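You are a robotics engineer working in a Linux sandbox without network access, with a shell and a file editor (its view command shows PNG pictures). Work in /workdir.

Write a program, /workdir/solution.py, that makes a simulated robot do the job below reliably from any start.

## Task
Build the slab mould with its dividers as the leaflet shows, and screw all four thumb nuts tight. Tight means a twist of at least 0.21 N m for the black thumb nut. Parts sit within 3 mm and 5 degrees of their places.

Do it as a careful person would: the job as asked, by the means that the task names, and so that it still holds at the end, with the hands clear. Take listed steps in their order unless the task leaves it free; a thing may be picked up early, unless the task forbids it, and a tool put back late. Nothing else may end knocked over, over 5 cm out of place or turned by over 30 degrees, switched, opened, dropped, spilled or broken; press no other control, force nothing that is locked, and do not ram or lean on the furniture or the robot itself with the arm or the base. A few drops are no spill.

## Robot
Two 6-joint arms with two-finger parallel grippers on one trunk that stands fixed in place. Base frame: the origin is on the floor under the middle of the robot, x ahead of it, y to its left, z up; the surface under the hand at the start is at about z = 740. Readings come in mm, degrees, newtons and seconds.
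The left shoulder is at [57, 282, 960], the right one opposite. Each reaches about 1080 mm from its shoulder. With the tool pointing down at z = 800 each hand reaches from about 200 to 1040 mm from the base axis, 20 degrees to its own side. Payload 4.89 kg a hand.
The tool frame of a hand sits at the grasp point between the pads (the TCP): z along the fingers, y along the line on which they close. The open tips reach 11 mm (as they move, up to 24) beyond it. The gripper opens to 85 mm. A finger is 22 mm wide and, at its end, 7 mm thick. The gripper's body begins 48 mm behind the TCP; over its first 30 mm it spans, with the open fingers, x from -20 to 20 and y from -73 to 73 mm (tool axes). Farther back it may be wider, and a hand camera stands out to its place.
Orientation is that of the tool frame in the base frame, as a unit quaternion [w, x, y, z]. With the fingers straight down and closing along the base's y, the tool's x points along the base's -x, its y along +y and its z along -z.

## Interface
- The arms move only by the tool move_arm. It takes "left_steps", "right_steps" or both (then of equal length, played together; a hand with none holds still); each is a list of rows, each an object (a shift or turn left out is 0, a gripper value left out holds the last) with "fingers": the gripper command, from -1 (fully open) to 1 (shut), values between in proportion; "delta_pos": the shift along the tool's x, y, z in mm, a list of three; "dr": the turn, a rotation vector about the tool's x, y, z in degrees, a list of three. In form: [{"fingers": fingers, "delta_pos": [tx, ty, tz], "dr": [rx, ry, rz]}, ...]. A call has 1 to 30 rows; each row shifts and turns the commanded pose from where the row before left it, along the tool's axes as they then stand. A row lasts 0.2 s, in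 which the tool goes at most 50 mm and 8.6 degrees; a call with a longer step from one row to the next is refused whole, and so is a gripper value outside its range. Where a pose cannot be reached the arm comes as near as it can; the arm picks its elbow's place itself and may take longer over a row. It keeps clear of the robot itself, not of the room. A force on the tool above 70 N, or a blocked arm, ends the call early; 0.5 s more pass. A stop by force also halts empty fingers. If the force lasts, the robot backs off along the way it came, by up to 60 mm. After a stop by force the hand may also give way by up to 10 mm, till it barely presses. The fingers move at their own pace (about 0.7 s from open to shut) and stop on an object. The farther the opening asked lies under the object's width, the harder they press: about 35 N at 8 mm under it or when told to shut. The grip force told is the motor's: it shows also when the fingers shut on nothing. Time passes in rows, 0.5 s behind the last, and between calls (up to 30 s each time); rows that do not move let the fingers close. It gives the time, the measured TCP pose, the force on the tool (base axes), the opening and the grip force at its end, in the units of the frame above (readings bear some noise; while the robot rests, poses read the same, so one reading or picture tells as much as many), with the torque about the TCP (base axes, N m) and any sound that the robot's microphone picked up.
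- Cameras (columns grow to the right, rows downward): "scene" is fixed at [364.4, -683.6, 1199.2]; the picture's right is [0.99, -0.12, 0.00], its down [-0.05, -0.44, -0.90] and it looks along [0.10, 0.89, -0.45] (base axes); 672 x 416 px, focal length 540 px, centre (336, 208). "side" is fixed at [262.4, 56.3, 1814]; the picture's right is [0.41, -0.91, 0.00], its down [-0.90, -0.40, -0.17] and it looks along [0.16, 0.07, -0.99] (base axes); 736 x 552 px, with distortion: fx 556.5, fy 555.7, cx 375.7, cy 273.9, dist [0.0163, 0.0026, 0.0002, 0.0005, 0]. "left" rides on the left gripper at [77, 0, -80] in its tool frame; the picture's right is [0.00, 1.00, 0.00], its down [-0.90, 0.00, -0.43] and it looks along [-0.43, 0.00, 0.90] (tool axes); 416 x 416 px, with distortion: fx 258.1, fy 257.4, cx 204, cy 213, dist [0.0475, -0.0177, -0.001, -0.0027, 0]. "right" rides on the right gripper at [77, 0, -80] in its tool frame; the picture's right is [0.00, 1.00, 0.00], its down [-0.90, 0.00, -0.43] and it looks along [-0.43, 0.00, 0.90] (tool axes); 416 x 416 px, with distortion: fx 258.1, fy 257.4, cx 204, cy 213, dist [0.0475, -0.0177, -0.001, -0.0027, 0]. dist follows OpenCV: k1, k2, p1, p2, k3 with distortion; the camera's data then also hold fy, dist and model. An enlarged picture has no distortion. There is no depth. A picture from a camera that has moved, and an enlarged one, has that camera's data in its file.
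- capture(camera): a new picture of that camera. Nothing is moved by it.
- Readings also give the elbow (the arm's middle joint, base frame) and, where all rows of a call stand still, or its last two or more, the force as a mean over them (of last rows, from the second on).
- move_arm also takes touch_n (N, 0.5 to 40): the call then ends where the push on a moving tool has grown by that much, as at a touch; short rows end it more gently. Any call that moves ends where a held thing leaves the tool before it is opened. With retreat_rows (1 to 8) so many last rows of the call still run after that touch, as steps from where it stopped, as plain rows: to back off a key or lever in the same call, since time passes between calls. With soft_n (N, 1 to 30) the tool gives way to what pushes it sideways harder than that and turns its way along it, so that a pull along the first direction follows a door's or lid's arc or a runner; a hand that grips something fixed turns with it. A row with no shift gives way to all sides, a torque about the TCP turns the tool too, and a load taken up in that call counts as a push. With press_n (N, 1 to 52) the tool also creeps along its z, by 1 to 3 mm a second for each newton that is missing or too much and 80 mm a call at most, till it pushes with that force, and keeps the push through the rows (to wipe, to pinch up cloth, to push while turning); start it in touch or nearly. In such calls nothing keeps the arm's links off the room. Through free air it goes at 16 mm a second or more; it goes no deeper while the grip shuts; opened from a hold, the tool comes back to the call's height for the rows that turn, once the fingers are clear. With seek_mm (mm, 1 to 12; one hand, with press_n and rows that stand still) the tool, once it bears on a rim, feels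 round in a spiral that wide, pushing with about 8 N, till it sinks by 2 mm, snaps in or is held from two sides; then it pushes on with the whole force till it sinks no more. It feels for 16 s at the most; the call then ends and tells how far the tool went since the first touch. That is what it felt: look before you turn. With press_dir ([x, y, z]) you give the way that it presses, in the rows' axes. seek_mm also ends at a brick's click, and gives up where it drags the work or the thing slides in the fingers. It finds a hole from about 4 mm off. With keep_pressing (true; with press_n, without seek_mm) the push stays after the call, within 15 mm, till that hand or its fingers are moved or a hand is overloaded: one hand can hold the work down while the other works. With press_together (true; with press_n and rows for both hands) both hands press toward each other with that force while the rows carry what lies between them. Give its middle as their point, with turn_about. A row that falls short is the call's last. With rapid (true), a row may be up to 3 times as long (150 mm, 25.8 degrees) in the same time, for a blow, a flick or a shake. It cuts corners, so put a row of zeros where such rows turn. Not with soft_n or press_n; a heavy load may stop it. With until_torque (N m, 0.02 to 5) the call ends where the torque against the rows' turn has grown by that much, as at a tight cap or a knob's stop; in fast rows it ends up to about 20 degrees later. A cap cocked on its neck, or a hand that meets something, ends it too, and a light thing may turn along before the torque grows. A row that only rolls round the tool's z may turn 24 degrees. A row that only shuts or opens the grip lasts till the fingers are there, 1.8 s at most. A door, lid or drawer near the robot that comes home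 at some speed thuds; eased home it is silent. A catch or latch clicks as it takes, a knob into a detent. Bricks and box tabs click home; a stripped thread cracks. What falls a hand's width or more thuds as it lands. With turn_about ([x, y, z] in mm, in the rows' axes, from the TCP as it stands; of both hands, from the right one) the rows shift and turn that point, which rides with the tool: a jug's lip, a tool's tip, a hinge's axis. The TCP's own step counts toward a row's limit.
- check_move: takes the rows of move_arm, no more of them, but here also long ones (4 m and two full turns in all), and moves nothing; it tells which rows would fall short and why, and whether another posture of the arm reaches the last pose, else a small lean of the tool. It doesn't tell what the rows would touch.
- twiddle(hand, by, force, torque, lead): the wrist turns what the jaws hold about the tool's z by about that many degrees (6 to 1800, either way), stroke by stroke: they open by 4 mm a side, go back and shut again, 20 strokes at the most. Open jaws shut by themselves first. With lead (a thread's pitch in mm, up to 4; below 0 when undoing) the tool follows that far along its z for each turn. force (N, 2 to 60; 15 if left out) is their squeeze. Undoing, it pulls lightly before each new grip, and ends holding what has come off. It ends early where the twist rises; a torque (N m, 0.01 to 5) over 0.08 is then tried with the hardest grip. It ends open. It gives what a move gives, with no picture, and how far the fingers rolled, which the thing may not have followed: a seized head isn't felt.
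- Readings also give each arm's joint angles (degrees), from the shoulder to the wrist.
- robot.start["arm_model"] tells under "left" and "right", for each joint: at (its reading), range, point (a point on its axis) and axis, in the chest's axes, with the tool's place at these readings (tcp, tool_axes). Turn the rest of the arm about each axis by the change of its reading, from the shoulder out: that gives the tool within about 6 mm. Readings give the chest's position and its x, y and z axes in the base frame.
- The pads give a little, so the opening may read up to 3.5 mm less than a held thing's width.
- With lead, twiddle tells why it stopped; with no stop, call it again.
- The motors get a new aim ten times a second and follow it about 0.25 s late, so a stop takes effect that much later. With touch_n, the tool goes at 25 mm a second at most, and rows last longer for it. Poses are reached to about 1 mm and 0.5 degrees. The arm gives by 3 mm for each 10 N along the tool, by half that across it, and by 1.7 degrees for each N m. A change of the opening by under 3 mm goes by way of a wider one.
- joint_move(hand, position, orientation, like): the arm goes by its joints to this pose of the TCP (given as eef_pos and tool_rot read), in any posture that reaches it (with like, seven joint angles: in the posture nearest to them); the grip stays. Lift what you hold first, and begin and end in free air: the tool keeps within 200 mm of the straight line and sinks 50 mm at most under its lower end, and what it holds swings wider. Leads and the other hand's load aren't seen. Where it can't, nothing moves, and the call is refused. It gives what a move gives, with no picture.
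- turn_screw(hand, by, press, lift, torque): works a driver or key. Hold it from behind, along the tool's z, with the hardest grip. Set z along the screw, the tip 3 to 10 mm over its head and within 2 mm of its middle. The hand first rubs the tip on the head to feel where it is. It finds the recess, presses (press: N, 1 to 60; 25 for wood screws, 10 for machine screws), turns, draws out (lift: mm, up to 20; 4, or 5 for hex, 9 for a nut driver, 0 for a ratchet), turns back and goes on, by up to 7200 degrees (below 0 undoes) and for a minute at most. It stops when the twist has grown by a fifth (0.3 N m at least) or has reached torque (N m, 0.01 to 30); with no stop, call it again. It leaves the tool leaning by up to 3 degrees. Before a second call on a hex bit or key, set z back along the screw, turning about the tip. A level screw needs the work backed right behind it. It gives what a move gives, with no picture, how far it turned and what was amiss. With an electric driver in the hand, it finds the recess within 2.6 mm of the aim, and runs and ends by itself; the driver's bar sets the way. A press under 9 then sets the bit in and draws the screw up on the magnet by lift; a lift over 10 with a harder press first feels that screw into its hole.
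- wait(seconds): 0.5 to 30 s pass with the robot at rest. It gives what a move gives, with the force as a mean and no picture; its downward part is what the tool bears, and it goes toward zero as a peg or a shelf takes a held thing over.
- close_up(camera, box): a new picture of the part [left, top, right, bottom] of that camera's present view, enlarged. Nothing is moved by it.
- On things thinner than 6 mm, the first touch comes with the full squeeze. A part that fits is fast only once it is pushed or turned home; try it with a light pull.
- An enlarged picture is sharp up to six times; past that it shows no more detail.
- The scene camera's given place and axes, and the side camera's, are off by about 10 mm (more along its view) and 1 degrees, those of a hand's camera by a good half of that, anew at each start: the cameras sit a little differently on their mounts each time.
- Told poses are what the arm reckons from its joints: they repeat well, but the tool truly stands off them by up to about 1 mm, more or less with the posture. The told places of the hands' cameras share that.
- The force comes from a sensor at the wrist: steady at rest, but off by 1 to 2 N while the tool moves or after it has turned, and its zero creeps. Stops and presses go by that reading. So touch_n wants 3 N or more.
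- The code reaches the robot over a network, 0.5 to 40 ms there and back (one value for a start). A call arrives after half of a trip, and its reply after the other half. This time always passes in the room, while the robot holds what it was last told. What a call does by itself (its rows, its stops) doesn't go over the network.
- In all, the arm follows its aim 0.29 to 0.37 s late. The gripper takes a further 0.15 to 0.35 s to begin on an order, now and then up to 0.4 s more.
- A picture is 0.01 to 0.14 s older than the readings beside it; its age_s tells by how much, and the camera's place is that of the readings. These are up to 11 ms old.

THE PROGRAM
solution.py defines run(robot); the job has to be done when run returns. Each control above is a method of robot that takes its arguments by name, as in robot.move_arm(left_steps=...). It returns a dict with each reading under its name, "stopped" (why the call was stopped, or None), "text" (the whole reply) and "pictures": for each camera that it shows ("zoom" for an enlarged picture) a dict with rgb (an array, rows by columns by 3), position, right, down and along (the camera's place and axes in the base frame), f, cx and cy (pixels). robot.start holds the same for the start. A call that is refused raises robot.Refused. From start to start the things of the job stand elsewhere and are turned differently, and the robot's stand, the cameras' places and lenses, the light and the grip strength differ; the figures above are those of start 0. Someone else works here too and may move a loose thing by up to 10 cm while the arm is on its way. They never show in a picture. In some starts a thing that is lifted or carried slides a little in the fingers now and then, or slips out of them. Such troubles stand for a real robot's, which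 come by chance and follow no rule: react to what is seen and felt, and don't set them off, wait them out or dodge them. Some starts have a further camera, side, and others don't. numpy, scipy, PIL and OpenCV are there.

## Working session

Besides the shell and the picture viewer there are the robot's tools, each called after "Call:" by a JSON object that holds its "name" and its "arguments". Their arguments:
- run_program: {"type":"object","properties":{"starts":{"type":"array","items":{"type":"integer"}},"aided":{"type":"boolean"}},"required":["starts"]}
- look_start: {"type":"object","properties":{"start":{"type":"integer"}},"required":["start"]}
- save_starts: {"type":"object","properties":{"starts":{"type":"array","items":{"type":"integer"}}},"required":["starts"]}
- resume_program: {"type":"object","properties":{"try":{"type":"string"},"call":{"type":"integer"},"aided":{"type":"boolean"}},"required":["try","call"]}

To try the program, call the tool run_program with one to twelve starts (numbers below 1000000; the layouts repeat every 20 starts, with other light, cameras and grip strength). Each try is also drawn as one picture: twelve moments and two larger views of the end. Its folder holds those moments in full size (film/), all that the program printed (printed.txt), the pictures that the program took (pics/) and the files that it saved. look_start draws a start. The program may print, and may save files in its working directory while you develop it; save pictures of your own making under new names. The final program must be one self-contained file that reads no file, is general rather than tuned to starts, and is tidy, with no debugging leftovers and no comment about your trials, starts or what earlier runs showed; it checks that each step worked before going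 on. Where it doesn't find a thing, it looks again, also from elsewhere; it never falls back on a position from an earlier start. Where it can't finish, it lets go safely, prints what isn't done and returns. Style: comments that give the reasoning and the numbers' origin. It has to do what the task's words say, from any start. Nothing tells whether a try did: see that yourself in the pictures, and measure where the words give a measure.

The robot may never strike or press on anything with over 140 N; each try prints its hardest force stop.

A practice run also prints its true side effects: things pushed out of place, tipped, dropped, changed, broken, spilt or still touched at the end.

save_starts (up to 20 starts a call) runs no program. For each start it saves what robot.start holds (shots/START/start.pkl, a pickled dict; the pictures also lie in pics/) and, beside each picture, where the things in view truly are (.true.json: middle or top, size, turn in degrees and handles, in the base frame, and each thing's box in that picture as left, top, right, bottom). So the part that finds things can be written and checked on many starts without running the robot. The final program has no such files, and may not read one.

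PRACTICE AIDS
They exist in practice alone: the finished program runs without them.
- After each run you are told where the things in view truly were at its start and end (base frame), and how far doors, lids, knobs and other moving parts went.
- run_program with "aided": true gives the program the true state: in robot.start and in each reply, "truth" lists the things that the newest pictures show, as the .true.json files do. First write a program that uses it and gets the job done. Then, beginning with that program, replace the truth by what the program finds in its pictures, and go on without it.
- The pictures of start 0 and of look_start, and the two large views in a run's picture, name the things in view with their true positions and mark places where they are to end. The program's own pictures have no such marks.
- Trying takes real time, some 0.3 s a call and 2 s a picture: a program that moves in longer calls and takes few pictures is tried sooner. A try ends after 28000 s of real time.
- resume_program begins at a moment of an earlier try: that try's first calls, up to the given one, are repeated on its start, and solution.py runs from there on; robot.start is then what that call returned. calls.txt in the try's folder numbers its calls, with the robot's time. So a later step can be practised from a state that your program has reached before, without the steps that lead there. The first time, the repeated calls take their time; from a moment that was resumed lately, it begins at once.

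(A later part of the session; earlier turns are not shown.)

Call:
{"name": "run_program", "arguments": {"starts": [1,3,4,5,8,9,11,15], "aided": true}}

```text
start 1: the program ran to its end; ended at 848 s after 610 calls; force stops 0; side effects: none; picture: runs/020_start1/film.png
truly, at the start (base frame, mm): mould base middle [614.0, 119.0, 782.0], turned 94.0 degrees; long mould wall middle [512.0, 518.0, 762.0], turned 0.0 degrees; short mould wall middle [455.0, 421.0, 762.0], turned 99.0 degrees; long divider middle [528.0, -249.0, 783.0], turned 6.0 degrees; dark batten middle [421.0, 232.0, 747.0], turned 179.0 degrees; long mould wall middle [504.0, 617.0, 762.0], turned -166.0 degrees; short mould wall middle [566.0, 354.0, 762.0], turned -102.0 degrees; long divider middle [531.0, -285.0, 783.0], turned 6.0 degrees; dark batten middle [364.0, 222.0, 747.0], turned 4.0 degrees; short divider middle [513.0, -106.0, 783.0], turned 6.0 degrees; short divider middle [516.0, -141.0, 783.0], turned 6.0 degrees; short divider middle [520.0, -177.0, 783.0], turned 6.0 degrees; short divider middle [524.0, -213.0, 783.0], turned 6.0 degrees; black thumb nut middle [706.0, -93.0, 749.0], turned 48.0 degrees; black thumb nut middle [363.0, -163.0, 749.0], turned 146.0 degrees; black thumb nut middle [437.0, -38.0, 749.0], turned 21.0 degrees
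truly, at the end (base frame, mm): mould base middle [614.0, 120.0, 782.0], turned 94.0 degrees; long mould wall middle [525.0, 114.0, 779.0], turned -86.0 degrees; short mould wall middle [622.0, 4.0, 779.0], turned 94.0 degrees; long divider middle [528.0, -249.0, 783.0], turned 6.0 degrees; dark batten middle [421.0, 232.0, 747.0], turned 179.0 degrees; long mould wall middle [703.0, 125.0, 779.0], turned 94.0 degrees; short mould wall middle [570.0, 339.0, 747.0], turned 94.0 degrees; long divider middle [531.0, -285.0, 783.0], turned 6.0 degrees; dark batten middle [364.0, 222.0, 747.0], turned 4.0 degrees; short divider middle [513.0, -106.0, 783.0], turned 6.0 degrees; short divider middle [516.0, -141.0, 783.0], turned 6.0 degrees; short divider middle [520.0, -177.0, 783.0], turned 6.0 degrees; short divider middle [524.0, -213.0, 783.0], turned 6.0 degrees; black thumb nut middle [706.0, -93.0, 749.0], turned 48.0 degrees; black thumb nut middle [363.0, -163.0, 749.0], turned 146.0 degrees; black thumb nut middle [437.0, -38.0, 749.0], turned 21.0 degrees
Trying again: the left arm was stopped on its way: stopped in row 9 (left hand): the held thing left the tool; the commanded pose is now the measured one
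Trying again: no loose short wall is to be seen
Trying again: no loose short wall is to be seen
Trying again: no loose short wall is to be seen
Trying again: no loose short wall is to be seen
Trying again: no loose short wall is to be seen
rk()
    ~~~~~~~~^^
  File "solution.py", line 1356, in work
    self.count_failure(trouble)
    ~~~~~~~~~~~~~~~~~~^^^^^^^^^
  File "solution.py", line 1334, in count_failure
    raise GiveUp(why)
<run_path>.GiveUp: no loose short wall is to be seen

start 3: the program ran to its end; ended at 2693 s after 1506 calls; force stops 0; side effects: none; picture: runs/020_start3/film.png
truly, at the start (base frame, mm): mould base middle [533.0, 97.0, 782.0], turned -80.0 degrees; long mould wall middle [534.0, 489.0, 762.0], turned 14.0 degrees; short mould wall middle [543.0, 348.0, 762.0], turned 79.0 degrees; long divider middle [532.0, -270.0, 783.0], turned -3.0 degrees; dark batten middle [374.0, 157.0, 747.0], turned 0.0 degrees; long mould wall middle [487.0, 411.0, 762.0], turned -3.0 degrees; short mould wall middle [488.0, 290.0, 762.0], turned -90.0 degrees; long divider middle [530.0, -306.0, 783.0], turned -3.0 degrees; dark batten middle [306.0, 173.0, 747.0], turned 8.0 degrees; short divider middle [540.0, -127.0, 783.0], turned -3.0 degrees; short divider middle [538.0, -163.0, 783.0], turned -3.0 degrees; short divider middle [536.0, -199.0, 783.0], turned -3.0 degrees; short divider middle [534.0, -235.0, 783.0], turned -3.0 degrees; black thumb nut middle [329.0, -87.0, 749.0], turned -138.0 degrees; black thumb nut middle [337.0, -342.0, 749.0], turned 107.0 degrees; black thumb nut middle [384.0, -173.0, 749.0], turned 52.0 degrees
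truly, at the end (base frame, mm): mould base middle [531.0, 98.0, 782.0], turned -80.0 degrees; long mould wall middle [620.0, 113.0, 779.0], turned 100.0 degrees; short mould wall middle [553.0, -17.0, 779.0], turned 100.0 degrees; long divider middle [505.0, 93.0, 788.0], turned -80.0 degrees; dark batten middle [508.0, 228.0, 809.0], turned -80.0 degrees; long mould wall middle [443.0, 81.0, 779.0], turned -80.0 degrees; short mould wall middle [510.0, 211.0, 779.0], turned -80.0 degrees; long divider middle [558.0, 103.0, 788.0], turned 100.0 degrees; dark batten middle [555.0, -32.0, 809.0], turned 100.0 degrees; short divider middle [519.0, 163.0, 788.0], turned 10.0 degrees; short divider middle [527.0, 120.0, 788.0], turned 10.0 degrees; short divider middle [535.0, 76.0, 788.0], turned 10.0 degrees; short divider middle [543.0, 33.0, 788.0], turned 10.0 degrees; black thumb nut middle [420.0, 212.0, 825.0], turned -45.0 degrees; black thumb nut middle [468.0, -48.0, 825.0], turned -165.0 degrees; black thumb nut middle [643.0, -16.0, 825.0], turned 145.0 degrees
Trying again: the far long divider does not go in
Trying again: the far long divider does not go in
Trying again: the right arm was stopped on its way: stopped in row 3 (right hand): the held thing left the tool; the commanded pose is now the measured one
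Trying again: the batten lay too near the mould to be gripped, and was drawn away

start 4: the program ran to its end; ended at 634 s after 454 calls; force stops 0; side effects: none; picture: runs/020_start4/film.png
truly, at the start (base frame, mm): mould base middle [596.0, 69.0, 782.0], turned -93.0 degrees; long mould wall middle [556.0, 412.0, 762.0], turned -2.0 degrees; short mould wall middle [559.0, 304.0, 762.0], turned -99.0 degrees; long divider middle [515.0, -261.0, 783.0], turned 2.0 degrees; dark batten middle [436.0, 120.0, 747.0], turned 6.0 degrees; long mould wall middle [567.0, 356.0, 762.0], turned -2.0 degrees; short mould wall middle [517.0, 253.0, 762.0], turned -90.0 degrees; long divider middle [516.0, -297.0, 783.0], turned 2.0 degrees; dark batten middle [342.0, 181.0, 747.0], turned -7.0 degrees; short divider middle [511.0, -117.0, 783.0], turned 2.0 degrees; short divider middle [512.0, -153.0, 783.0], turned 2.0 degrees; short divider middle [513.0, -189.0, 783.0], turned 2.0 degrees; short divider middle [514.0, -225.0, 783.0], turned 2.0 degrees; black thumb nut middle [362.0, 31.0, 749.0], turned -92.0 degrees; black thumb nut middle [382.0, -57.0, 749.0], turned -88.0 degrees; black thumb nut middle [413.0, 301.0, 749.0], turned -150.0 degrees
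truly, at the end (base frame, mm): mould base middle [596.0, 69.0, 782.0], turned -93.0 degrees; long mould wall middle [685.0, 64.0, 779.0], turned 87.0 degrees; short mould wall middle [602.0, 185.0, 779.0], turned -93.0 degrees; long divider middle [515.0, -261.0, 783.0], turned 2.0 degrees; dark batten middle [436.0, 120.0, 747.0], turned 6.0 degrees; long mould wall middle [507.0, 74.0, 779.0], turned -93.0 degrees; short mould wall middle [596.0, 69.0, 779.0], turned 177.0 degrees; long divider middle [516.0, -297.0, 783.0], turned 2.0 degrees; dark batten middle [342.0, 181.0, 747.0], turned -7.0 degrees; short divider middle [511.0, -117.0, 783.0], turned 2.0 degrees; short divider middle [512.0, -153.0, 783.0], turned 2.0 degrees; short divider middle [513.0, -189.0, 783.0], turned 2.0 degrees; short divider middle [514.0, -225.0, 783.0], turned 2.0 degrees; black thumb nut middle [362.0, 31.0, 749.0], turned -92.0 degrees; black thumb nut middle [382.0, -57.0, 749.0], turned -88.0 degrees; black thumb nut middle [413.0, 301.0, 749.0], turned -150.0 degrees
Trying again: the left hand finds no way to take the short wall to its seat
Trying again: no loose short wall is to be seen
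Trying again: no loose short wall is to be seen
Trying again: no loose short wall is to be seen
Trying again: no loose short wall is to be seen
Trying again: no loose short wall is to be seen
rk()
    ~~~~~~~~^^
  File "solution.py", line 1356, in work
    self.count_failure(trouble)
    ~~~~~~~~~~~~~~~~~~^^^^^^^^^
  File "solution.py", line 1334, in count_failure
    raise GiveUp(why)
<run_path>.GiveUp: no loose short wall is to be seen

start 5: the program ran to its end; ended at 1817 s after 888 calls; force stops 0; side effects: none; picture: runs/020_start5/film.png
truly, at the start (base frame, mm): mould base middle [597.0, 137.0, 782.0], turned -96.0 degrees; long mould wall middle [568.0, 576.0, 762.0], turned -24.0 degrees; short mould wall middle [545.0, 393.0, 762.0], turned -95.0 degrees; long divider middle [526.0, -226.0, 783.0], turned 4.0 degrees; dark batten middle [438.0, 161.0, 747.0], turned 0.0 degrees; long mould wall middle [517.0, 450.0, 762.0], turned 4.0 degrees; short mould wall middle [580.0, 329.0, 762.0], turned -83.0 degrees; long divider middle [529.0, -262.0, 783.0], turned 4.0 degrees; dark batten middle [373.0, 155.0, 747.0], turned -175.0 degrees; short divider middle [516.0, -82.0, 783.0], turned 4.0 degrees; short divider middle [518.0, -118.0, 783.0], turned 4.0 degrees; short divider middle [521.0, -154.0, 783.0], turned 4.0 degrees; short divider middle [524.0, -190.0, 783.0], turned 4.0 degrees; black thumb nut middle [422.0, -7.0, 749.0], turned -180.0 degrees; black thumb nut middle [706.0, -61.0, 749.0], turned 163.0 degrees; black thumb nut middle [366.0, -193.0, 749.0], turned -54.0 degrees
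truly, at the end (base frame, mm): mould base middle [596.0, 137.0, 782.0], turned -96.0 degrees; long mould wall middle [685.0, 126.0, 779.0], turned 84.0 degrees; short mould wall middle [609.0, 251.0, 779.0], turned -96.0 degrees; long divider middle [569.0, 139.0, 788.0], turned 84.0 degrees; dark batten middle [611.0, 268.0, 809.0], turned -96.0 degrees; long mould wall middle [507.0, 146.0, 779.0], turned -96.0 degrees; short mould wall middle [584.0, 21.0, 779.0], turned 84.0 degrees; long divider middle [623.0, 133.0, 788.0], turned 84.0 degrees; dark batten middle [582.0, 5.0, 809.0], turned -96.0 degrees; short divider middle [604.0, 202.0, 788.0], turned -6.0 degrees; short divider middle [598.0, 158.0, 788.0], turned -6.0 degrees; short divider middle [593.0, 114.0, 788.0], turned -6.0 degrees; short divider middle [589.0, 70.0, 788.0], turned -6.0 degrees; black thumb nut middle [699.0, 258.0, 825.0], turned -92.0 degrees; black thumb nut middle [670.0, -4.0, 825.0], turned -108.0 degrees; black thumb nut middle [493.0, 15.0, 825.0], turned 54.0 degrees
Trying again: the right arm was stopped on its way: stopped in row 9 (right hand): the held thing left the tool; the commanded pose is now the measured one
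el
    self.go(*goals, gap=gap)
    ~~~~~~~^^^^^^^^^^^^^^^^^
  File "solution.py", line 646, in go
    raise Trouble(f"the {self.side} arm cannot reach {np.round(goals[-1][:3, 3])}")
<run_path>.Trouble: the right arm cannot reach [ 656.  135. 1075.]

start 8: the program ran to its end; ended at 1750 s after 887 calls; force stops 0; side effects: none; picture: runs/020_start8/film.png
truly, at the start (base frame, mm): mould base middle [511.0, 65.0, 782.0], turned -90.0 degrees; long mould wall middle [507.0, 533.0, 762.0], turned -171.0 degrees; short mould wall middle [485.0, 356.0, 762.0], turned 83.0 degrees; long divider middle [491.0, -285.0, 783.0], turned -3.0 degrees; dark batten middle [369.0, 188.0, 747.0], turned -3.0 degrees; long mould wall middle [493.0, 443.0, 762.0], turned 9.0 degrees; short mould wall middle [492.0, 283.0, 762.0], turned -105.0 degrees; long divider middle [489.0, -321.0, 783.0], turned -3.0 degrees; dark batten middle [300.0, 170.0, 747.0], turned -10.0 degrees; short divider middle [500.0, -141.0, 783.0], turned -3.0 degrees; short divider middle [498.0, -177.0, 783.0], turned -3.0 degrees; short divider middle [496.0, -213.0, 783.0], turned -3.0 degrees; short divider middle [493.0, -249.0, 783.0], turned -3.0 degrees; black thumb nut middle [311.0, -35.0, 749.0], turned -147.0 degrees; black thumb nut middle [273.0, -136.0, 749.0], turned 26.0 degrees; black thumb nut middle [343.0, -118.0, 749.0], turned -26.0 degrees
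truly, at the end (base frame, mm): mould base middle [510.0, 65.0, 782.0], turned -90.0 degrees; long mould wall middle [599.0, 65.0, 779.0], turned 90.0 degrees; short mould wall middle [509.0, -51.0, 779.0], turned 90.0 degrees; long divider middle [482.0, 65.0, 788.0], turned -90.0 degrees; dark batten middle [508.0, 197.0, 809.0], turned -90.0 degrees; long mould wall middle [420.0, 64.0, 779.0], turned -90.0 degrees; short mould wall middle [508.0, 180.0, 779.0], turned -90.0 degrees; long divider middle [536.0, 65.0, 788.0], turned -90.0 degrees; dark batten middle [511.0, -67.0, 809.0], turned -90.0 degrees; short divider middle [509.0, 131.0, 788.0], turned 0.0 degrees; short divider middle [509.0, 87.0, 788.0], turned 0.0 degrees; short divider middle [509.0, 43.0, 788.0], turned 0.0 degrees; short divider middle [509.0, -1.0, 788.0], turned 0.0 degrees; black thumb nut middle [420.0, 197.0, 825.0], turned -59.0 degrees; black thumb nut middle [421.0, -67.0, 825.0], turned -151.0 degrees; black thumb nut middle [599.0, -66.0, 825.0], turned 61.0 degrees
Trying again: the batten is no longer where it was seen
Trying again: the batten lay too near the mould to be gripped, and was drawn away
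Trying again: the left arm cannot reach [421. -67. 846.]
Trying again: the left arm cannot reach [ 349. -133.  891.]
Trying again: the left arm cannot reach [ 420.  497. 1040.]
Trying again: the left arm cannot reach [ 420.  497. 1040.]
Trying again: the left arm cannot reach [ 420.  497. 1040.]
Trying again: the left arm cannot reach [ 420.  497. 1040.]
~~~~~^^
  File "solution.py", line 1356, in work
    self.count_failure(trouble)
    ~~~~~~~~~~~~~~~~~~^^^^^^^^^
  File "solution.py", line 1334, in count_failure
    raise GiveUp(why)
<run_path>.GiveUp: the left arm cannot reach [ 420.  497. 1040.]

start 9: the program ran to its end; ended at 1564 s after 877 calls; force stops 0; side effects: none; picture: runs/020_start9/film.png
truly, at the start (base frame, mm): mould base middle [560.0, -21.0, 782.0], turned -89.0 degrees; long mould wall middle [519.0, 428.0, 762.0], turned 179.0 degrees; short mould wall middle [603.0, 369.0, 762.0], turned 100.0 degrees; long divider middle [548.0, -404.0, 783.0], turned 0.0 degrees; dark batten middle [376.0, 39.0, 747.0], turned 0.0 degrees; long mould wall middle [562.0, 273.0, 762.0], turned -161.0 degrees; short mould wall middle [497.0, 174.0, 762.0], turned -94.0 degrees; long divider middle [548.0, -440.0, 783.0], turned 0.0 degrees; dark batten middle [303.0, 55.0, 747.0], turned 8.0 degrees; short divider middle [548.0, -260.0, 783.0], turned 0.0 degrees; short divider middle [548.0, -296.0, 783.0], turned 0.0 degrees; short divider middle [548.0, -332.0, 783.0], turned 0.0 degrees; short divider middle [548.0, -368.0, 783.0], turned 0.0 degrees; black thumb nut middle [372.0, -123.0, 749.0], turned -70.0 degrees; black thumb nut middle [427.0, -234.0, 749.0], turned 27.0 degrees; black thumb nut middle [314.0,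 -164.0, 749.0], turned 164.0 degrees
truly, at the end (base frame, mm): mould base middle [559.0, -21.0, 782.0], turned -89.0 degrees; long mould wall middle [649.0, -20.0, 779.0], turned 91.0 degrees; short mould wall middle [561.0, -138.0, 779.0], turned 91.0 degrees; long divider middle [532.0, -23.0, 788.0], turned -89.0 degrees; dark batten middle [556.0, 110.0, 809.0], turned -89.0 degrees; long mould wall middle [470.0, -24.0, 779.0], turned -89.0 degrees; short mould wall middle [556.0, 93.0, 779.0], turned -89.0 degrees; long divider middle [586.0, -22.0, 788.0], turned -89.0 degrees; dark batten middle [561.0, -154.0, 809.0], turned 91.0 degrees; short divider middle [557.0, 44.0, 788.0], turned 1.0 degrees; short divider middle [558.0, 0.0, 788.0], turned 1.0 degrees; short divider middle [559.0, -44.0, 788.0], turned 1.0 degrees; short divider middle [560.0, -88.0, 788.0], turned 1.0 degrees; black thumb nut middle [645.0, 112.0, 825.0], turned 20.0 degrees; black thumb nut middle [651.0, -152.0, 825.0], turned 113.0 degrees; black thumb nut middle [467.0, 109.0, 825.0], turned -9.0 degrees
Trying again: the right hand finds no way to take the thumb nut to its seat
Trying again: the right hand finds no way to take the thumb nut to its seat
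Trying again: the right hand finds no way to take the thumb nut to its seat
Trying again: the right hand finds no way to take the thumb nut to its seat
Trying again: the right hand finds no way to take the thumb nut to its seat
Trying again: the right hand finds no way to take the thumb nut to its seat
solution.py", line 1356, in work
    self.count_failure(trouble)
    ~~~~~~~~~~~~~~~~~~^^^^^^^^^
  File "solution.py", line 1334, in count_failure
    raise GiveUp(why)
<run_path>.GiveUp: the right hand finds no way to take the thumb nut to its seat

start 11: the program ran to its end; ended at 586 s after 431 calls; force stops 4, the hardest at 97 N; side effects: none; picture: runs/020_start11/film.png
truly, at the start (base frame, mm): mould base middle [561.0, 107.0, 782.0], turned 86.0 degrees; long mould wall middle [487.0, 445.0, 762.0], turned -2.0 degrees; short mould wall middle [502.0, 290.0, 762.0], turned 89.0 degrees; long divider middle [458.0, -291.0, 783.0], turned -19.0 degrees; dark batten middle [372.0, 166.0, 747.0], turned -9.0 degrees; long mould wall middle [554.0, 382.0, 762.0], turned -8.0 degrees; short mould wall middle [407.0, 536.0, 762.0], turned 97.0 degrees; long divider middle [446.0, -325.0, 783.0], turned -19.0 degrees; dark batten middle [295.0, 144.0, 747.0], turned -9.0 degrees; short divider middle [506.0, -156.0, 783.0], turned -19.0 degrees; short divider middle [494.0, -190.0, 783.0], turned -19.0 degrees; short divider middle [482.0, -223.0, 783.0], turned -19.0 degrees; short divider middle [470.0, -257.0, 783.0], turned -19.0 degrees; black thumb nut middle [367.0, 368.0, 749.0], turned 40.0 degrees; black thumb nut middle [353.0, -52.0, 749.0], turned 13.0 degrees; black thumb nut middle [408.0, -55.0, 749.0], turned 98.0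 degrees
truly, at the end (base frame, mm): mould base middle [561.0, 107.0, 782.0], turned 86.0 degrees; long mould wall middle [650.0, 101.0, 779.0], turned 86.0 degrees; short mould wall middle [562.0, 109.0, 779.0], turned 176.0 degrees; long divider middle [458.0, -291.0, 783.0], turned -19.0 degrees; dark batten middle [372.0, 166.0, 747.0], turned -9.0 degrees; long mould wall middle [472.0, 113.0, 779.0], turned -94.0 degrees; short mould wall middle [553.0, -8.0, 779.0], turned 86.0 degrees; long divider middle [446.0, -325.0, 783.0], turned -19.0 degrees; dark batten middle [295.0, 144.0, 747.0], turned -9.0 degrees; short divider middle [506.0, -156.0, 783.0], turned -19.0 degrees; short divider middle [494.0, -190.0, 783.0], turned -19.0 degrees; short divider middle [482.0, -223.0, 783.0], turned -19.0 degrees; short divider middle [470.0, -257.0, 783.0], turned -19.0 degrees; black thumb nut middle [367.0, 368.0, 749.0], turned 40.0 degrees; black thumb nut middle [353.0, -52.0, 749.0], turned 13.0 degrees; black thumb nut middle [408.0, -55.0, 749.0], turned 98.0 degrees
Trying again: the left hand finds no way to take the short wall to its seat
Trying again: the right arm was stopped on its way: stopped in row 16 (right hand): the force on the tool passed its limit at 97 N (the readings are from after the stop); the commanded pose is now the measured one
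Trying again: the right arm cannot reach [ 420. -520. 1040.]
Trying again: the left arm was stopped on its way: stopped in row 15 (left hand): the force on the tool passed its limit at 70 N (the readings are from after the stop); the commanded pose is now the measured one
Trying again: the right arm was stopped on its way: stopped in row 16 (right hand): the force on the tool passed its limit at 70 N (the readings are from after the stop); the commanded pose is now the measured one
Trying again: the right arm was stopped on its way: stopped in row 16 (right hand): the force on the tool passed its limit at 70 N (the readings are from after the stop); the commanded pose is now the measured one
_failure
    raise GiveUp(why)
<run_path>.GiveUp: the right arm was stopped on its way: stopped in row 16 (right hand): the force on the tool passed its limit at 70 N (the readings are from after the stop); the commanded pose is now the measured one

start 15: the program ran to its end; ended at 662 s after 507 calls; force stops 0; side effects: none; picture: runs/020_start15/film.png
truly, at the start (base frame, mm): mould base middle [466.0, 32.0, 782.0], turned -95.0 degrees; long mould wall middle [400.0, 370.0, 762.0], turned 175.0 degrees; short mould wall middle [463.0, 285.0, 762.0], turned -82.0 degrees; long divider middle [406.0, -355.0, 783.0], turned -7.0 degrees; dark batten middle [318.0, 109.0, 747.0], turned 0.0 degrees; long mould wall middle [477.0, 452.0, 762.0], turned 178.0 degrees; short mould wall middle [460.0, 222.0, 762.0], turned -84.0 degrees; long divider middle [402.0, -391.0, 783.0], turned -7.0 degrees; dark batten middle [254.0, 123.0, 747.0], turned -7.0 degrees; short divider middle [424.0, -212.0, 783.0], turned -7.0 degrees; short divider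 middle [419.0, -248.0, 783.0], turned -7.0 degrees; short divider middle [415.0, -284.0, 783.0], turned -7.0 degrees; short divider middle [411.0, -319.0, 783.0], turned -7.0 degrees; black thumb nut middle [232.0, -144.0, 749.0], turned 95.0 degrees; black thumb nut middle [565.0, -213.0, 749.0], turned 75.0 degrees; black thumb nut middle [259.0, -212.0, 749.0], turned -120.0 degrees
truly, at the end (base frame, mm): mould base middle [466.0, 32.0, 782.0], turned -95.0 degrees; long mould wall middle [378.0, 39.0, 779.0], turned -95.0 degrees; short mould wall middle [476.0, 146.0, 779.0], turned -95.0 degrees; long divider middle [406.0, -355.0, 783.0], turned -7.0 degrees; dark batten middle [318.0, 109.0, 747.0], turned 0.0 degrees; long mould wall middle [555.0, 23.0, 779.0], turned 85.0 degrees; short mould wall middle [467.0, 32.0, 779.0], turned 175.0 degrees; long divider middle [402.0, -391.0, 783.0], turned -7.0 degrees; dark batten middle [254.0, 123.0, 747.0], turned -7.0 degrees; short divider middle [424.0, -212.0, 783.0], turned -7.0 degrees; short divider middle [419.0, -248.0, 783.0], turned -7.0 degrees; short divider middle [415.0, -284.0, 783.0], turned -7.0 degrees; short divider middle [411.0, -319.0, 783.0], turned -7.0 degrees; black thumb nut middle [232.0, -144.0, 749.0], turned 95.0 degrees; black thumb nut middle [565.0, -213.0, 749.0], turned 75.0 degrees; black thumb nut middle [259.0, -212.0, 749.0], turned -120.0 degrees
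Trying again: the left hand finds no way to take the short wall to its seat
Trying again: no loose short wall is to be seen
Trying again: no loose short wall is to be seen
Trying again: no loose short wall is to be seen
Trying again: no loose short wall is to be seen
Trying again: no loose short wall is to be seen
rk()
    ~~~~~~~~^^
  File "solution.py", line 1356, in work
    self.count_failure(trouble)
    ~~~~~~~~~~~~~~~~~~^^^^^^^^^
  File "solution.py", line 1334, in count_failure
    raise GiveUp(why)
<run_path>.GiveUp: no loose short wall is to be seen
```

```bash
cd /workdir && du -sh runs/020* && for s in 1 3 4 5 8 9 11 15; do echo "#### $s"; grep -E '^(==|!!|ALL|liner|####)' runs/020_start$s/log.txt | grep -v 'saved at' | cut -c1-200; done
```

```text
128M	runs/020_start1
115M	runs/020_start11
130M	runs/020_start15
237M	runs/020_start3
126M	runs/020_start4
193M	runs/020_start5
246M	runs/020_start8
230M	runs/020_start9
#### 1
== far long wall left t 127.0 grip [35.50 -0.00 -8.00 | 180.00 0.00 0.00]
!!TRUE slid [ 35.3   0.3 -19.4   5. ] zext 69.0 call 161
!!TRUE slid [ 34.6   0.4 -13.6   3. ] zext 61.0 call 261
== near long wall left t 361.4 grip [-35.50 0.00 -8.00 | 0.00 0.00 0.00]
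!!TRUE slid [ 35.6   0.3 -18.7   4. ] zext 67.0 call 321
== right short wall left t 509.2 grip [4.50 0.00 -8.00 | 0.00 0.00 0.00]
== left short wall left t 565.6 grip [-4.50 0.00 -8.00 | 180.00 0.00 0.00]
!! failure: the left arm was stopped on its way: stopped in row 9 (left hand): the held thing left the tool; the commanded pose is now the measured one
!!TRUE new place short mould wall [570.0, 339.0, 747.0] yaw 94.0 tilt 90 call 454 t 584.0
!! failure: no loose short wall is to be seen
!! failure: no loose short wall is to be seen
!! failure: no loose short wall is to be seen
!! failure: no loose short wall is to be seen
!! failure: no loose short wall is to be seen
#### 3
== far long wall left t 127.4 grip [-34.92 0.00 -8.00 | 0.00 0.00 0.00]
== near long wall left t 211.2 grip [-34.92 0.00 -8.00 | 0.00 0.00 0.00]
== right short wall left t 279.9 grip [5.08 0.00 -8.00 | 0.00 0.00 0.00]
== left short wall left t 331.0 grip [-5.08 0.00 -8.00 | 180.00 0.00 0.00]
== far long divider right t 386.2 grip [27.90 -0.00 -4.00 | 180.00 0.00 0.00]
!!TRUE slid [ 27.3  -0.8 -32.6   4. ] zext 78.0 call 343
!!TRUE slid [ 26.1  -0.4 -35.6  12. ] zext 108.0 call 391
!! failure: the far long divider does not go in
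== far long divider right t 730.6 grip [27.90 -0.00 -4.00 | 180.00 0.00 0.00]
!!TRUE slid [ 27.3  -0.8 -34.3   4. ] zext 78.0 call 582
!!TRUE slid [ 24.8   0.1 -36.9  12. ] zext 108.0 call 661
!! failure: the far long divider does not go in
== far long divider right t 1116.5 grip [27.90 -0.00 -4.00 | 180.00 0.00 0.00]
== near long divider right t 1183.3 grip [27.90 -0.00 -4.00 | 180.00 0.00 0.00]
== short divider 1 right t 1240.7 grip [-5.10 0.00 -4.00 | 180.00 0.00 0.00]
!!TRUE slid [ -5.9   0.3 -32.7   1. ] zext 63.0 call 939
== short divider 2 right t 1309.7 grip [-5.10 0.00 -4.00 | 180.00 0.00 0.00]
!!TRUE slid [ -5.2   0.1 -32.    1. ] zext 65.0 call 991
== short divider 3 right t 1384.2 grip [-5.10 0.00 -4.00 | 180.00 0.00 0.00]
== short divider 4 right t 1453.7 grip [-5.10 0.00 -4.00 | 180.00 0.00 0.00]
== right batten right t 1526.0 grip [6.40 -0.00 13.00 | 180.00 0.00 0.00]
!! failure: the right arm was stopped on its way: stopped in row 3 (right hand): the held thing left the tool; the commanded pose is now the measured one
== right batten right t 1545.6 grip [6.40 -0.00 13.00 | 180.00 0.00 0.00]
!!TRUE slid [  5.5  -0.1 -24.6   0. ] zext 14.0 call 1260
== draw away
!! failure: the batten lay too near the mould to be gripped, and was drawn away
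!!TRUE new place dark batten [353.0, 157.0, 747.0] yaw -1.0 tilt 0 call 1311 t 1783.7
== left batten left t 1790.3 grip [-8.42 0.00 13.00 | 0.00 0.00 0.00]
== far left thumb nut left t 1861.3 grip [0.00 0.00 12.00 | 0.00 0.00 0.00]
== near left thumb nut left t 2044.8 grip [0.00 0.00 12.00 | 0.00 0.00 0.00]
== far right thumb nut left t 2233.6 grip [0.00 0.00 12.00 | 0.00 0.00 0.00]
== near right thumb nut right t 2431.9 grip [0.00 0.00 12.00 | 0.00 0.00 0.00]
ALL DONE 2687.5
liner at end False
#### 4
== far long wall left t 126.7 grip [-38.38 0.00 -8.00 | 0.00 0.00 0.00]
== near long wall left t 213.6 grip [-38.38 0.00 -8.00 | 0.00 0.00 0.00]
== left short wall left t 293.6 grip [-1.62 0.00 -8.00 | 180.00 0.00 0.00]
== flip
!! failure: the left hand finds no way to take the short wall to its seat
!! failure: no loose short wall is to be seen
!! failure: no loose short wall is to be seen
!! failure: no loose short wall is to be seen
!! failure: no loose short wall is to be seen
!! failure: no loose short wall is to be seen
#### 5
== far long wall left t 123.3 grip [-36.35 0.00 -8.00 | 0.00 0.00 0.00]
== near long wall left t 198.3 grip [-36.35 0.00 -8.00 | 0.00 0.00 0.00]
== left short wall left t 284.3 grip [-3.65 0.00 -8.00 | 180.00 0.00 0.00]
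== flip
== right short wall left t 370.7 grip [3.65 0.00 -8.00 | 0.00 0.00 0.00]
== far long divider right t 446.8 grip [-37.23 0.00 -4.00 | 0.00 0.00 0.00]
!! failure: the right arm was stopped on its way: stopped in row 9 (right hand): the held thing left the tool; the commanded pose is now the measured one
== far long divider right t 463.5 grip [-37.23 0.00 -4.00 | 0.00 0.00 0.00]
== near long divider right t 522.4 grip [-37.23 0.00 -4.00 | 0.00 0.00 0.00]
== short divider 1 right t 582.2 grip [-4.23 0.00 -4.00 | 0.00 0.00 0.00]
== short divider 2 right t 652.1 grip [-4.23 0.00 -4.00 | 0.00 0.00 0.00]
== short divider 3 left t 729.2 grip [8.65 0.00 -4.00 | 0.00 0.00 0.00]
== short divider 4 left t 804.0 grip [8.65 0.00 -4.00 | 0.00 0.00 0.00]
== right batten left t 882.2 grip [9.85 -0.00 13.00 | 180.00 0.00 0.00]
== left batten left t 951.2 grip [-9.85 0.00 13.00 | 0.00 0.00 0.00]
== far left thumb nut left t 1032.4 grip [0.00 0.00 12.00 | 0.00 0.00 0.00]
== near left thumb nut left t 1226.2 grip [0.00 0.00 12.00 | 0.00 0.00 0.00]
== far right thumb nut right t 1426.9 grip [0.00 0.00 12.00 | 0.00 0.00 0.00]
== near right thumb nut right t 1615.6 grip [0.00 0.00 12.00 | 0.00 0.00 0.00]
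ALL DONE 1812.7
#### 8
== far long wall left t 127.2 grip [39.10 -0.00 -8.00 | 180.00 0.00 0.00]
== near long wall left t 198.7 grip [-39.10 0.00 -8.00 | 0.00 0.00 0.00]
== right short wall left t 304.7 grip [0.90 0.00 -8.00 | 0.00 0.00 0.00]
== left short wall left t 363.8 grip [-0.90 0.00 -8.00 | 180.00 0.00 0.00]
== far long divider right t 419.6 grip [24.55 -0.00 -4.00 | 180.00 0.00 0.00]
== near long divider right t 479.6 grip [24.55 -0.00 -4.00 | 180.00 0.00 0.00]
== short divider 1 right t 540.0 grip [-8.45 0.00 -4.00 | 180.00 0.00 0.00]
== short divider 2 right t 604.4 grip [-8.45 0.00 -4.00 | 180.00 0.00 0.00]
== short divider 3 right t 677.3 grip [-8.45 0.00 -4.00 | 180.00 0.00 0.00]
== short divider 4 right t 746.7 grip [-8.45 0.00 -4.00 | 180.00 0.00 0.00]
== right batten right t 814.9 grip [-10.05 0.00 13.00 | 0.00 0.00 0.00]
!!TRUE new place dark batten [317.0, 226.0, 747.0] yaw -11.0 tilt 0 call 627 t 819.0
!! failure: the batten is no longer where it was seen
== right batten right t 827.6 grip [-10.05 0.00 13.00 | 0.00 0.00 0.00]
== draw away
!! failure: the batten lay too near the mould to be gripped, and was drawn away
!!TRUE new place dark batten [347.0, 189.0, 747.0] yaw -3.0 tilt 0 call 687 t 911.1
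== left batten right t 913.3 grip [-10.05 0.00 13.00 | 0.00 0.00 0.00]
== far left thumb nut left t 986.7 grip [0.00 0.00 12.00 | 0.00 0.00 0.00]
== near left thumb nut left t 1174.3 grip [0.00 0.00 12.00 | 0.00 0.00 0.00]
== far right thumb nut left t 1363.9 grip [0.00 0.00 12.00 | 0.00 0.00 0.00]
== near right thumb nut left t 1568.5 grip [0.00 0.00 12.00 | 0.00 0.00 0.00]
!! failure: the left arm cannot reach [421. -67. 846.]
!! failure: the left arm cannot reach [ 349. -133.  891.]
!! failure: the left arm cannot reach [ 420.  497. 1040.]
!! failure: the left arm cannot reach [ 420.  497. 1040.]
!! failure: the left arm cannot reach [ 420.  497. 1040.]
!! failure: the left arm cannot reach [ 420.  497. 1040.]
#### 9
== far long wall left t 123.8 grip [38.50 -0.00 -8.00 | 180.00 0.00 0.00]
== near long wall left t 195.8 grip [38.50 -0.00 -8.00 | 180.00 0.00 0.00]
== right short wall left t 279.4 grip [1.50 0.00 -8.00 | 0.00 0.00 0.00]
== left short wall left t 332.6 grip [-1.50 0.00 -8.00 | 180.00 0.00 0.00]
== far long divider right t 391.2 grip [-31.40 0.00 -4.00 | 0.00 0.00 0.00]
== near long divider right t 449.8 grip [-31.40 0.00 -4.00 | 0.00 0.00 0.00]
== short divider 1 right t 513.1 grip [1.60 0.00 -4.00 | 0.00 0.00 0.00]
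== short divider 2 right t 582.4 grip [1.60 0.00 -4.00 | 0.00 0.00 0.00]
== short divider 3 right t 651.3 grip [1.60 0.00 -4.00 | 0.00 0.00 0.00]
== short divider 4 right t 721.4 grip [1.60 0.00 -4.00 | 0.00 0.00 0.00]
== right batten right t 795.1 grip [9.90 -0.00 13.00 | 180.00 0.00 0.00]
== left batten right t 864.4 grip [-9.90 0.00 13.00 | 0.00 0.00 0.00]
== far left thumb nut left t 952.9 grip [0.00 0.00 12.00 | 0.00 0.00 0.00]
== near left thumb nut left t 1143.1 grip [0.00 0.00 12.00 | 0.00 0.00 0.00]
== far right thumb nut right t 1355.2 grip [0.00 0.00 12.00 | 0.00 0.00 0.00]
!! failure: the right hand finds no way to take the thumb nut to its seat
!! failure: the right hand finds no way to take the thumb nut to its seat
!! failure: the right hand finds no way to take the thumb nut to its seat
!! failure: the right hand finds no way to take the thumb nut to its seat
!! failure: the right hand finds no way to take the thumb nut to its seat
!! failure: the right hand finds no way to take the thumb nut to its seat
#### 11
== far long wall left t 124.9 grip [-41.74 0.00 -8.00 | 0.00 0.00 0.00]
== near long wall left t 225.3 grip [-41.74 0.00 -8.00 | 0.00 0.00 0.00]
== right short wall left t 304.1 grip [-1.74 0.00 -8.00 | 0.00 0.00 0.00]
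== flip
!! failure: the left hand finds no way to take the short wall to its seat
!! failure: the right arm was stopped on its way: stopped in row 16 (right hand): the force on the tool passed its limit at 97 N (the readings are from after the stop); the commanded pose is now the m
!! failure: the right arm cannot reach [ 420. -520. 1040.]
!! failure: the left arm was stopped on its way: stopped in row 15 (left hand): the force on the tool passed its limit at 70 N (the readings are from after the stop); the commanded pose is now the mea
!! failure: the right arm was stopped on its way: stopped in row 16 (right hand): the force on the tool passed its limit at 70 N (the readings are from after the stop); the commanded pose is now the m
!! failure: the right arm was stopped on its way: stopped in row 16 (right hand): the force on the tool passed its limit at 70 N (the readings are from after the stop); the commanded pose is now the m
#### 15
== far long wall left t 119.8 grip [31.88 -0.00 -8.00 | 180.00 0.00 0.00]
== near long wall left t 192.7 grip [31.88 -0.00 -8.00 | 180.00 0.00 0.00]
== left short wall left t 291.4 grip [-8.12 0.00 -8.00 | 180.00 0.00 0.00]
== flip
!! failure: the left hand finds no way to take the short wall to its seat
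!! failure: no loose short wall is to be seen
!! failure: no loose short wall is to be seen
!! failure: no loose short wall is to be seen
!! failure: no loose short wall is to be seen
!! failure: no loose short wall is to be seen
```

View /workdir/runs/020_start3/film.png

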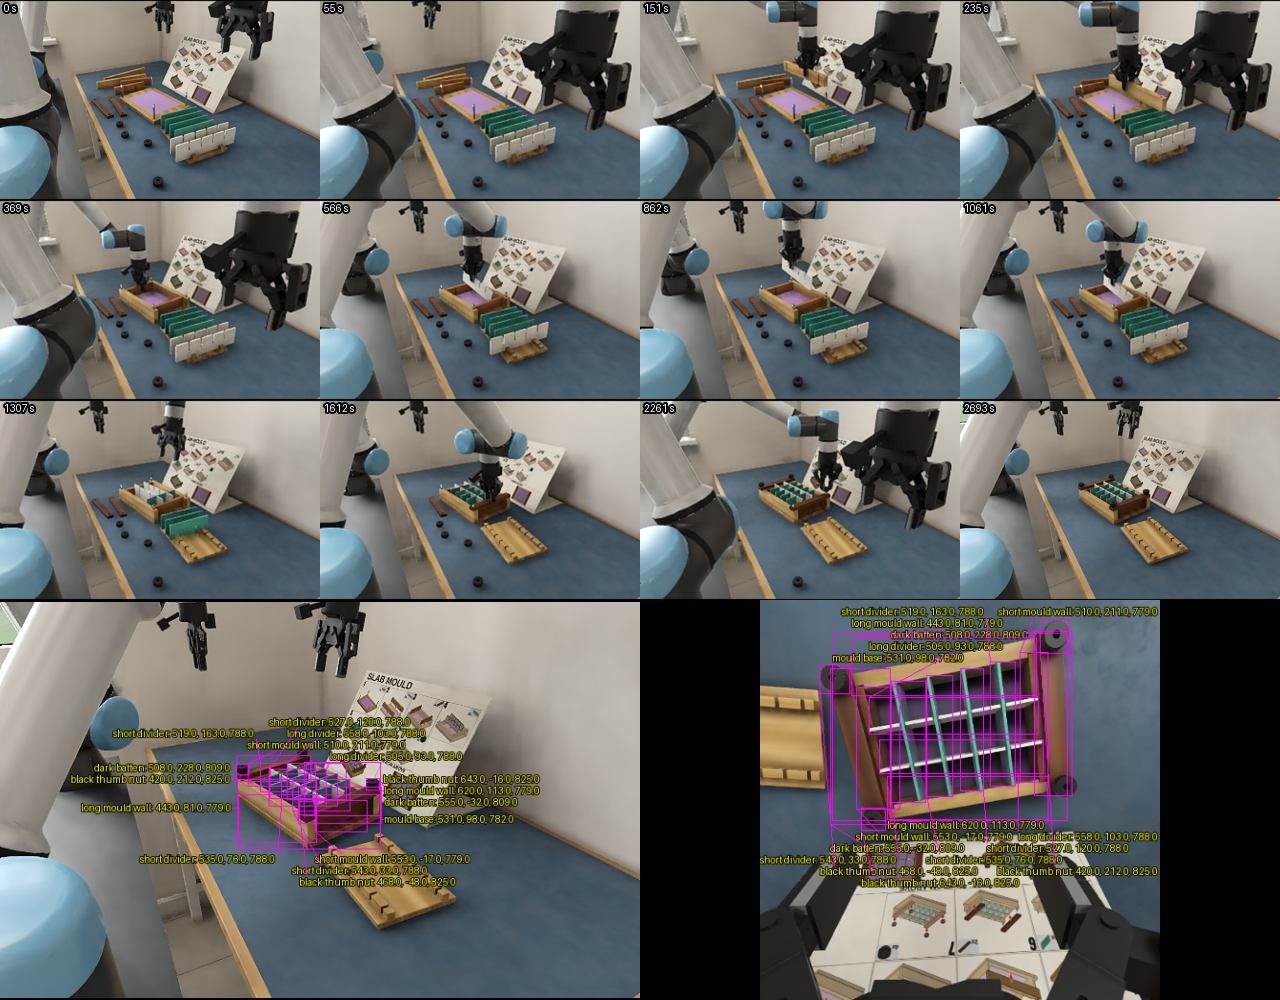

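View /workdir/runs/020_start11/film.png

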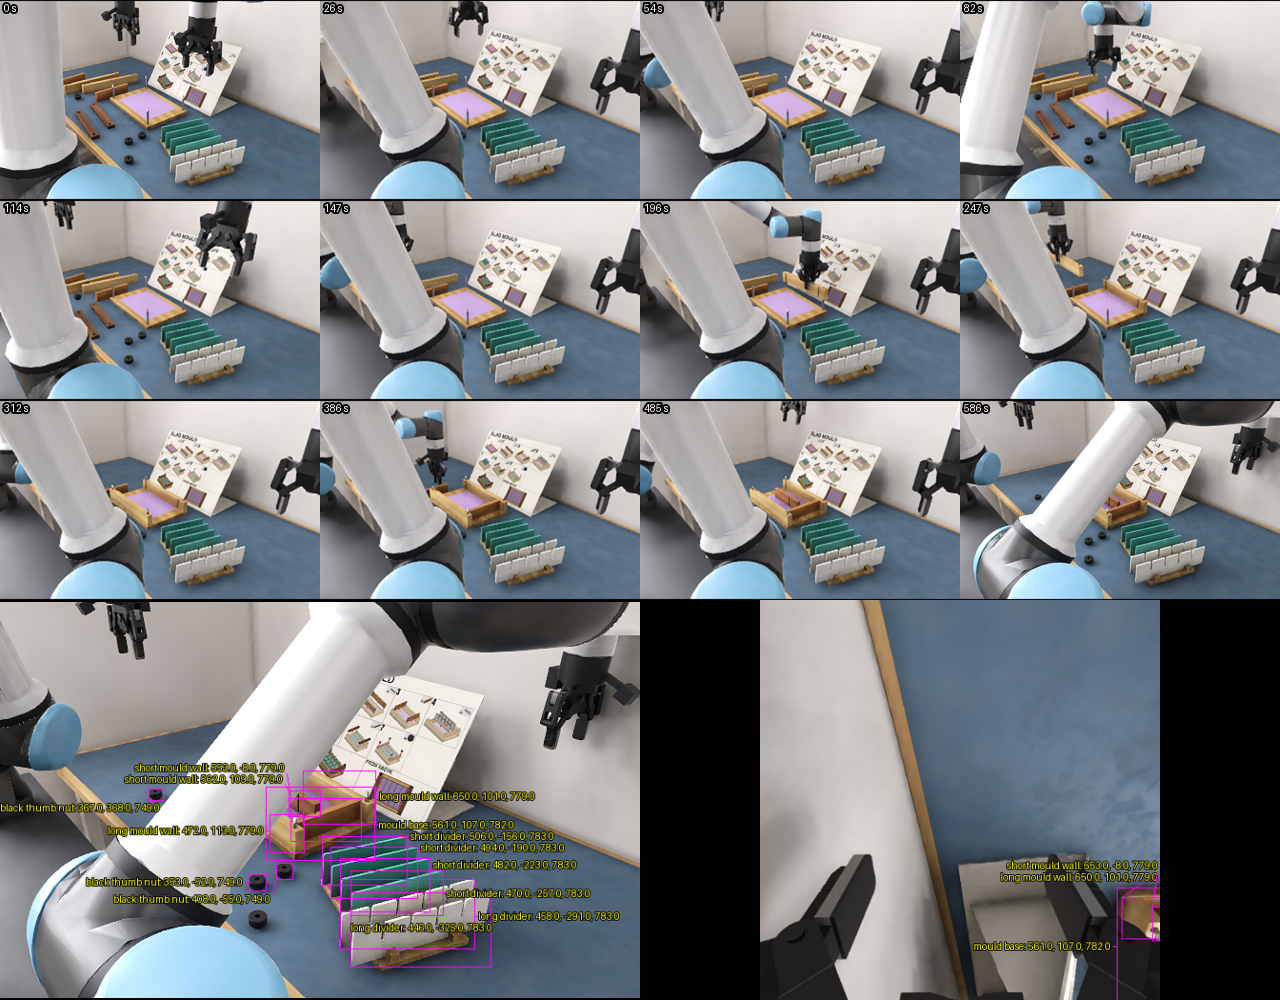

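```bash
cd /workdir && tail -45 runs/020_start11/log.txt | cut -c1-220 | grep -v '^  File\|^    '; tail -25 runs/020_start11/calls.txt | cut -c1-200; ls runs/020_start11 runs/020_start11/film
```

```text
stopped: stopped in row 16 (right hand): the force on the tool passed its limit at 70 N (the readings are from after the stop); the commanded pose is now the measured one
!! failure: the right arm was stopped on its way: stopped in row 16 (right hand): the force on the tool passed its limit at 70 N (the readings are from after the stop); the commanded pose is now the measured one
#### saved at call 410 done 3 t 543.7
missed by [-2.59 -1.22 0.57 | 0.20 0.86 -0.25]
missed by [0.90 -0.90 -1.30 | 0.34 0.11 0.11]
guesses short wall [(0.35, 908.0, -268.0), (0.34, 314.0, 168.0), (0.33, 374.0, 142.0), (0.31, 908.0, 476.0)]
stopped: stopped in row 16 (right hand): the force on the tool passed its limit at 70 N (the readings are from after the stop); the commanded pose is now the measured one
!! failure: the right arm was stopped on its way: stopped in row 16 (right hand): the force on the tool passed its limit at 70 N (the readings are from after the stop); the commanded pose is now the measured one
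Traceback (most recent call last):
<run_path>.Trouble: the right arm was stopped on its way: stopped in row 16 (right hand): the force on the tool passed its limit at 70 N (the readings are from after the stop); the commanded pose is now the measured one

During handling of the above exception, another exception occurred:

Traceback (most recent call last):
<run_path>.GiveUp: the right arm was stopped on its way: stopped in row 16 (right hand): the force on the tool passed its limit at 70 N (the readings are from after the stop); the commanded pose is now the measured one

407 533.3 s close_up
408 538.0 s move_arm
409 542.0 s move_arm
410 543.7 s move_arm
411 548.0 s move_arm
412 549.2 s move_arm
413 549.3 s close_up
414 552.1 s move_arm
415 552.2 s close_up
416 555.0 s move_arm
417 555.1 s close_up
418 558.0 s move_arm
419 558.0 s close_up
420 562.3 s move_arm
421 563.5 s move_arm
422 567.0 s move_arm
423 567.0 s close_up
424 569.9 s move_arm
425 569.9 s close_up
426 572.8 s move_arm
427 572.9 s close_up
428 575.7 s move_arm
429 575.8 s close_up
430 582.2 s move_arm
431 586.2 s move_arm
runs/020_start11:
calls.txt
film
film.png
log.txt
pics
printed.txt
solution.py
state_142.json
state_142.pkl
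state_210.json
state_210.pkl
state_259.json
state_259.pkl
state_313.json
state_313.pkl
state_341.json
state_341.pkl
state_374.json
state_374.pkl
state_376.json
state_376.pkl
state_379.json
state_379.pkl
state_410.json
state_410.pkl

runs/020_start11/film:
00_0s.png
01_26s.png
02_54s.png
03_82s.png
04_114s.png
05_147s.png
06_196s.png
07_247s.png
08_312s.png
09_386s.png
10_485s.png
11_586s.png
```

```bash
cd /workdir && for s in 1 3 5; do echo "#### $s"; grep -B9 -A8 'held thing left the tool' runs/020_start$s/log.txt | cut -c1-170 | grep -v '^  File\|^    '; done; sed -n 445,456p runs/020_start1/calls.txt
```

```text
#### 1
  placed [0.65 -0.05 -2.05 | 0.04 0.00 0.00] 1.00 1.00
#### saved at call 437 done 3 t 562.2
inspect short wall [566.00 354.00 784.91 | 168.00 0.00 0.00] -> [564.00 355.00 784.91 | 168.00 0.00 0.00]
  fits [566.23 353.65 782.86 | 168.50 0.00 0.00] along 1.00 across 1.00 g -0.00 [566.24 353.65 782.78 | -11.49 0.00 0.00] along 0.38 across 0.93 g -0.00
== left short wall left t 565.6 grip [-4.50 0.00 -8.00 | 180.00 0.00 0.00]
  sight [0.55 -0.04 -0.00 | -0.07 0.00 0.00] 1.00 1.00 g -0.08 far 0.35 gap 22.8
  align 1 0.36
  sight [0.84 0.26 0.00 | -0.00 0.00 0.00] 1.00 1.00 g -0.03 far -0.62 gap 14.8
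  in hand [-6.08 -0.26 7.51 | 180.00 0.16 0.00]
stopped: stopped in row 9 (left hand): the held thing left the tool; the commanded pose is now the measured one
!! failure: the left arm was stopped on its way: stopped in row 9 (left hand): the held thing left the tool; the commanded pose is now the measured one
#### saved at call 452 done 3 t 581.6
!!TRUE new place short mould wall [570.0, 339.0, 747.0] yaw 94.0 tilt 90 call 454 t 584.0
inspect short wall [566.23 353.65 784.91 | 168.50 0.00 0.00] -> [570.23 339.65 784.91 | 168.00 0.00 0.00]
  fits [568.24 340.35 785.12 | 169.82 0.00 0.00] along 0.00 across 0.07 g 0.00 [574.08 339.84 785.19 | -9.71 0.00 0.00] along 0.00 across 0.07 g 0.00
missed by [-0.28 0.00 -3.20 | -0.23 0.06 0.04]
inspect short wall [698.00 -504.00 785.83 | 0.00 0.00 0.00] -> [703.50 -528.50 785.83 | 178.00 0.00 0.00]
inspect short wall [703.50 -528.50 785.83 | 178.00 0.00 0.00] -> [740.50 -530.50 785.83 | 0.00 0.00 0.00]
inspect short wall [740.50 -530.50 785.83 | 0.00 0.00 0.00] -> [710.00 -529.50 785.83 | 2.00 0.00 0.00]
#### 3
guesses batten [(0.9, 374.0, 154.0), (0.89, 308.0, 170.0), (0.34, 454.0, -572.0), (0.33, 922.0, 474.0), (0.31, 706.0, -572.0), (0.31, 928.0, -322.0)]
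missed by [0.84 -0.90 -1.32 | 0.16 0.17 0.19]
inspect batten [308.00 170.00 755.73 | 98.00 0.00 0.00] -> [307.50 169.50 755.73 | 96.00 0.00 0.00]
  fits [306.82 172.89 754.34 | 97.86 0.00 0.00] along 1.00 across 1.00 g -0.00
== right batten right t 1526.0 grip [6.40 -0.00 13.00 | 180.00 0.00 0.00]
  sight [0.32 -0.36 0.00 | 0.07 0.00 0.00] 0.97 1.00 g -0.24  gap 35.8
  align 2 0.33
  sight [-0.07 -0.53 -0.00 | -0.00 0.00 -0.00] 0.97 1.00 g -0.26  gap 28.2
  in hand [6.90 0.53 -13.60 | 180.00 -0.02 0.00]
stopped: stopped in row 3 (right hand): the held thing left the tool; the commanded pose is now the measured one
!! failure: the right arm was stopped on its way: stopped in row 3 (right hand): the held thing left the tool; the commanded pose is now the measured one
#### saved at call 1147 done 10 t 1543.3
inspect batten [306.82 172.89 755.73 | 97.86 0.00 0.00] -> [306.32 170.89 755.73 | 100.00 0.00 0.00]
  fits [306.12 173.28 754.58 | 101.55 0.00 0.00] along 1.00 across 1.00 g -0.00
== right batten right t 1545.6 grip [6.40 -0.00 13.00 | 180.00 0.00 0.00]
  sight [0.11 -0.62 0.00 | 0.14 0.00 0.00] 0.97 1.00 g -0.18  gap 35.8
  align 2 0.40
  sight [-0.05 -0.17 -0.00 | 0.00 0.00 -0.00] 0.97 1.00 g -0.25  gap 28.2
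  in hand [5.99 0.17 -12.99 | -180.00 0.15 0.00]
#### 5
guesses long divider [(0.85, 528.0, -262.0), (0.79, 526.0, -226.0), (0.75, 744.0, 76.0), (0.46, 928.0, 288.0), (0.34, 312.0, -392.0), (0.27, 312.0, 610.0)]
missed by [-0.47 -0.71 -1.74 | -0.19 -0.03 -0.15]
inspect long divider [528.00 -262.00 814.34 | 4.00 0.00 0.00] -> [526.00 -262.50 814.34 | 4.00 0.00 0.00]
  fits [528.27 -262.24 813.71 | 4.10 0.00 0.00] along 1.00 across 1.00 g 0.00
== far long divider right t 446.8 grip [-37.23 0.00 -4.00 | 0.00 0.00 0.00]
  sight [0.38 0.58 0.00 | 0.04 0.00 0.00] 1.00 1.00 g 0.01  gap 12.0
  align 0 0.41
  sight [0.39 0.22 -0.00 | -0.00 0.00 0.00] 1.00 1.00 g -0.01  gap 4.0
  in hand [37.33 0.22 3.97 | 0.00 -0.21 0.00]
stopped: stopped in row 9 (right hand): the held thing left the tool; the commanded pose is now the measured one
!! failure: the right arm was stopped on its way: stopped in row 9 (right hand): the held thing left the tool; the commanded pose is now the measured one
#### saved at call 359 done 4 t 461.1
inspect long divider [528.27 -262.24 814.34 | 4.10 0.00 0.00] -> [524.77 -262.74 814.34 | 4.00 0.00 0.00]
  fits [526.35 -262.36 813.38 | 4.18 0.00 0.00] along 1.00 across 1.00 g 0.00
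== far long divider right t 463.5 grip [-37.23 0.00 -4.00 | 0.00 0.00 0.00]
  sight [0.80 0.65 0.00 | 0.12 0.00 0.00] 1.00 1.00 g 0.04  gap 12.0
  align 0 0.17
  sight [0.28 0.13 0.00 | 0.00 0.00 -0.00] 1.00 1.00 g 0.00  gap 4.0
  in hand [37.60 0.13 4.26 | 0.00 0.04 0.00]
445 570.9 s move_arm
446 572.4 s move_arm
447 575.3 s move_arm
448 576.8 s move_arm
449 576.8 s close_up
450 578.4 s move_arm
451 580.5 s move_arm
452 581.6 s move_arm
453 584.0 s move_arm
454 584.0 s close_up
455 584.3 s close_up
456 584.3 s close_up
```

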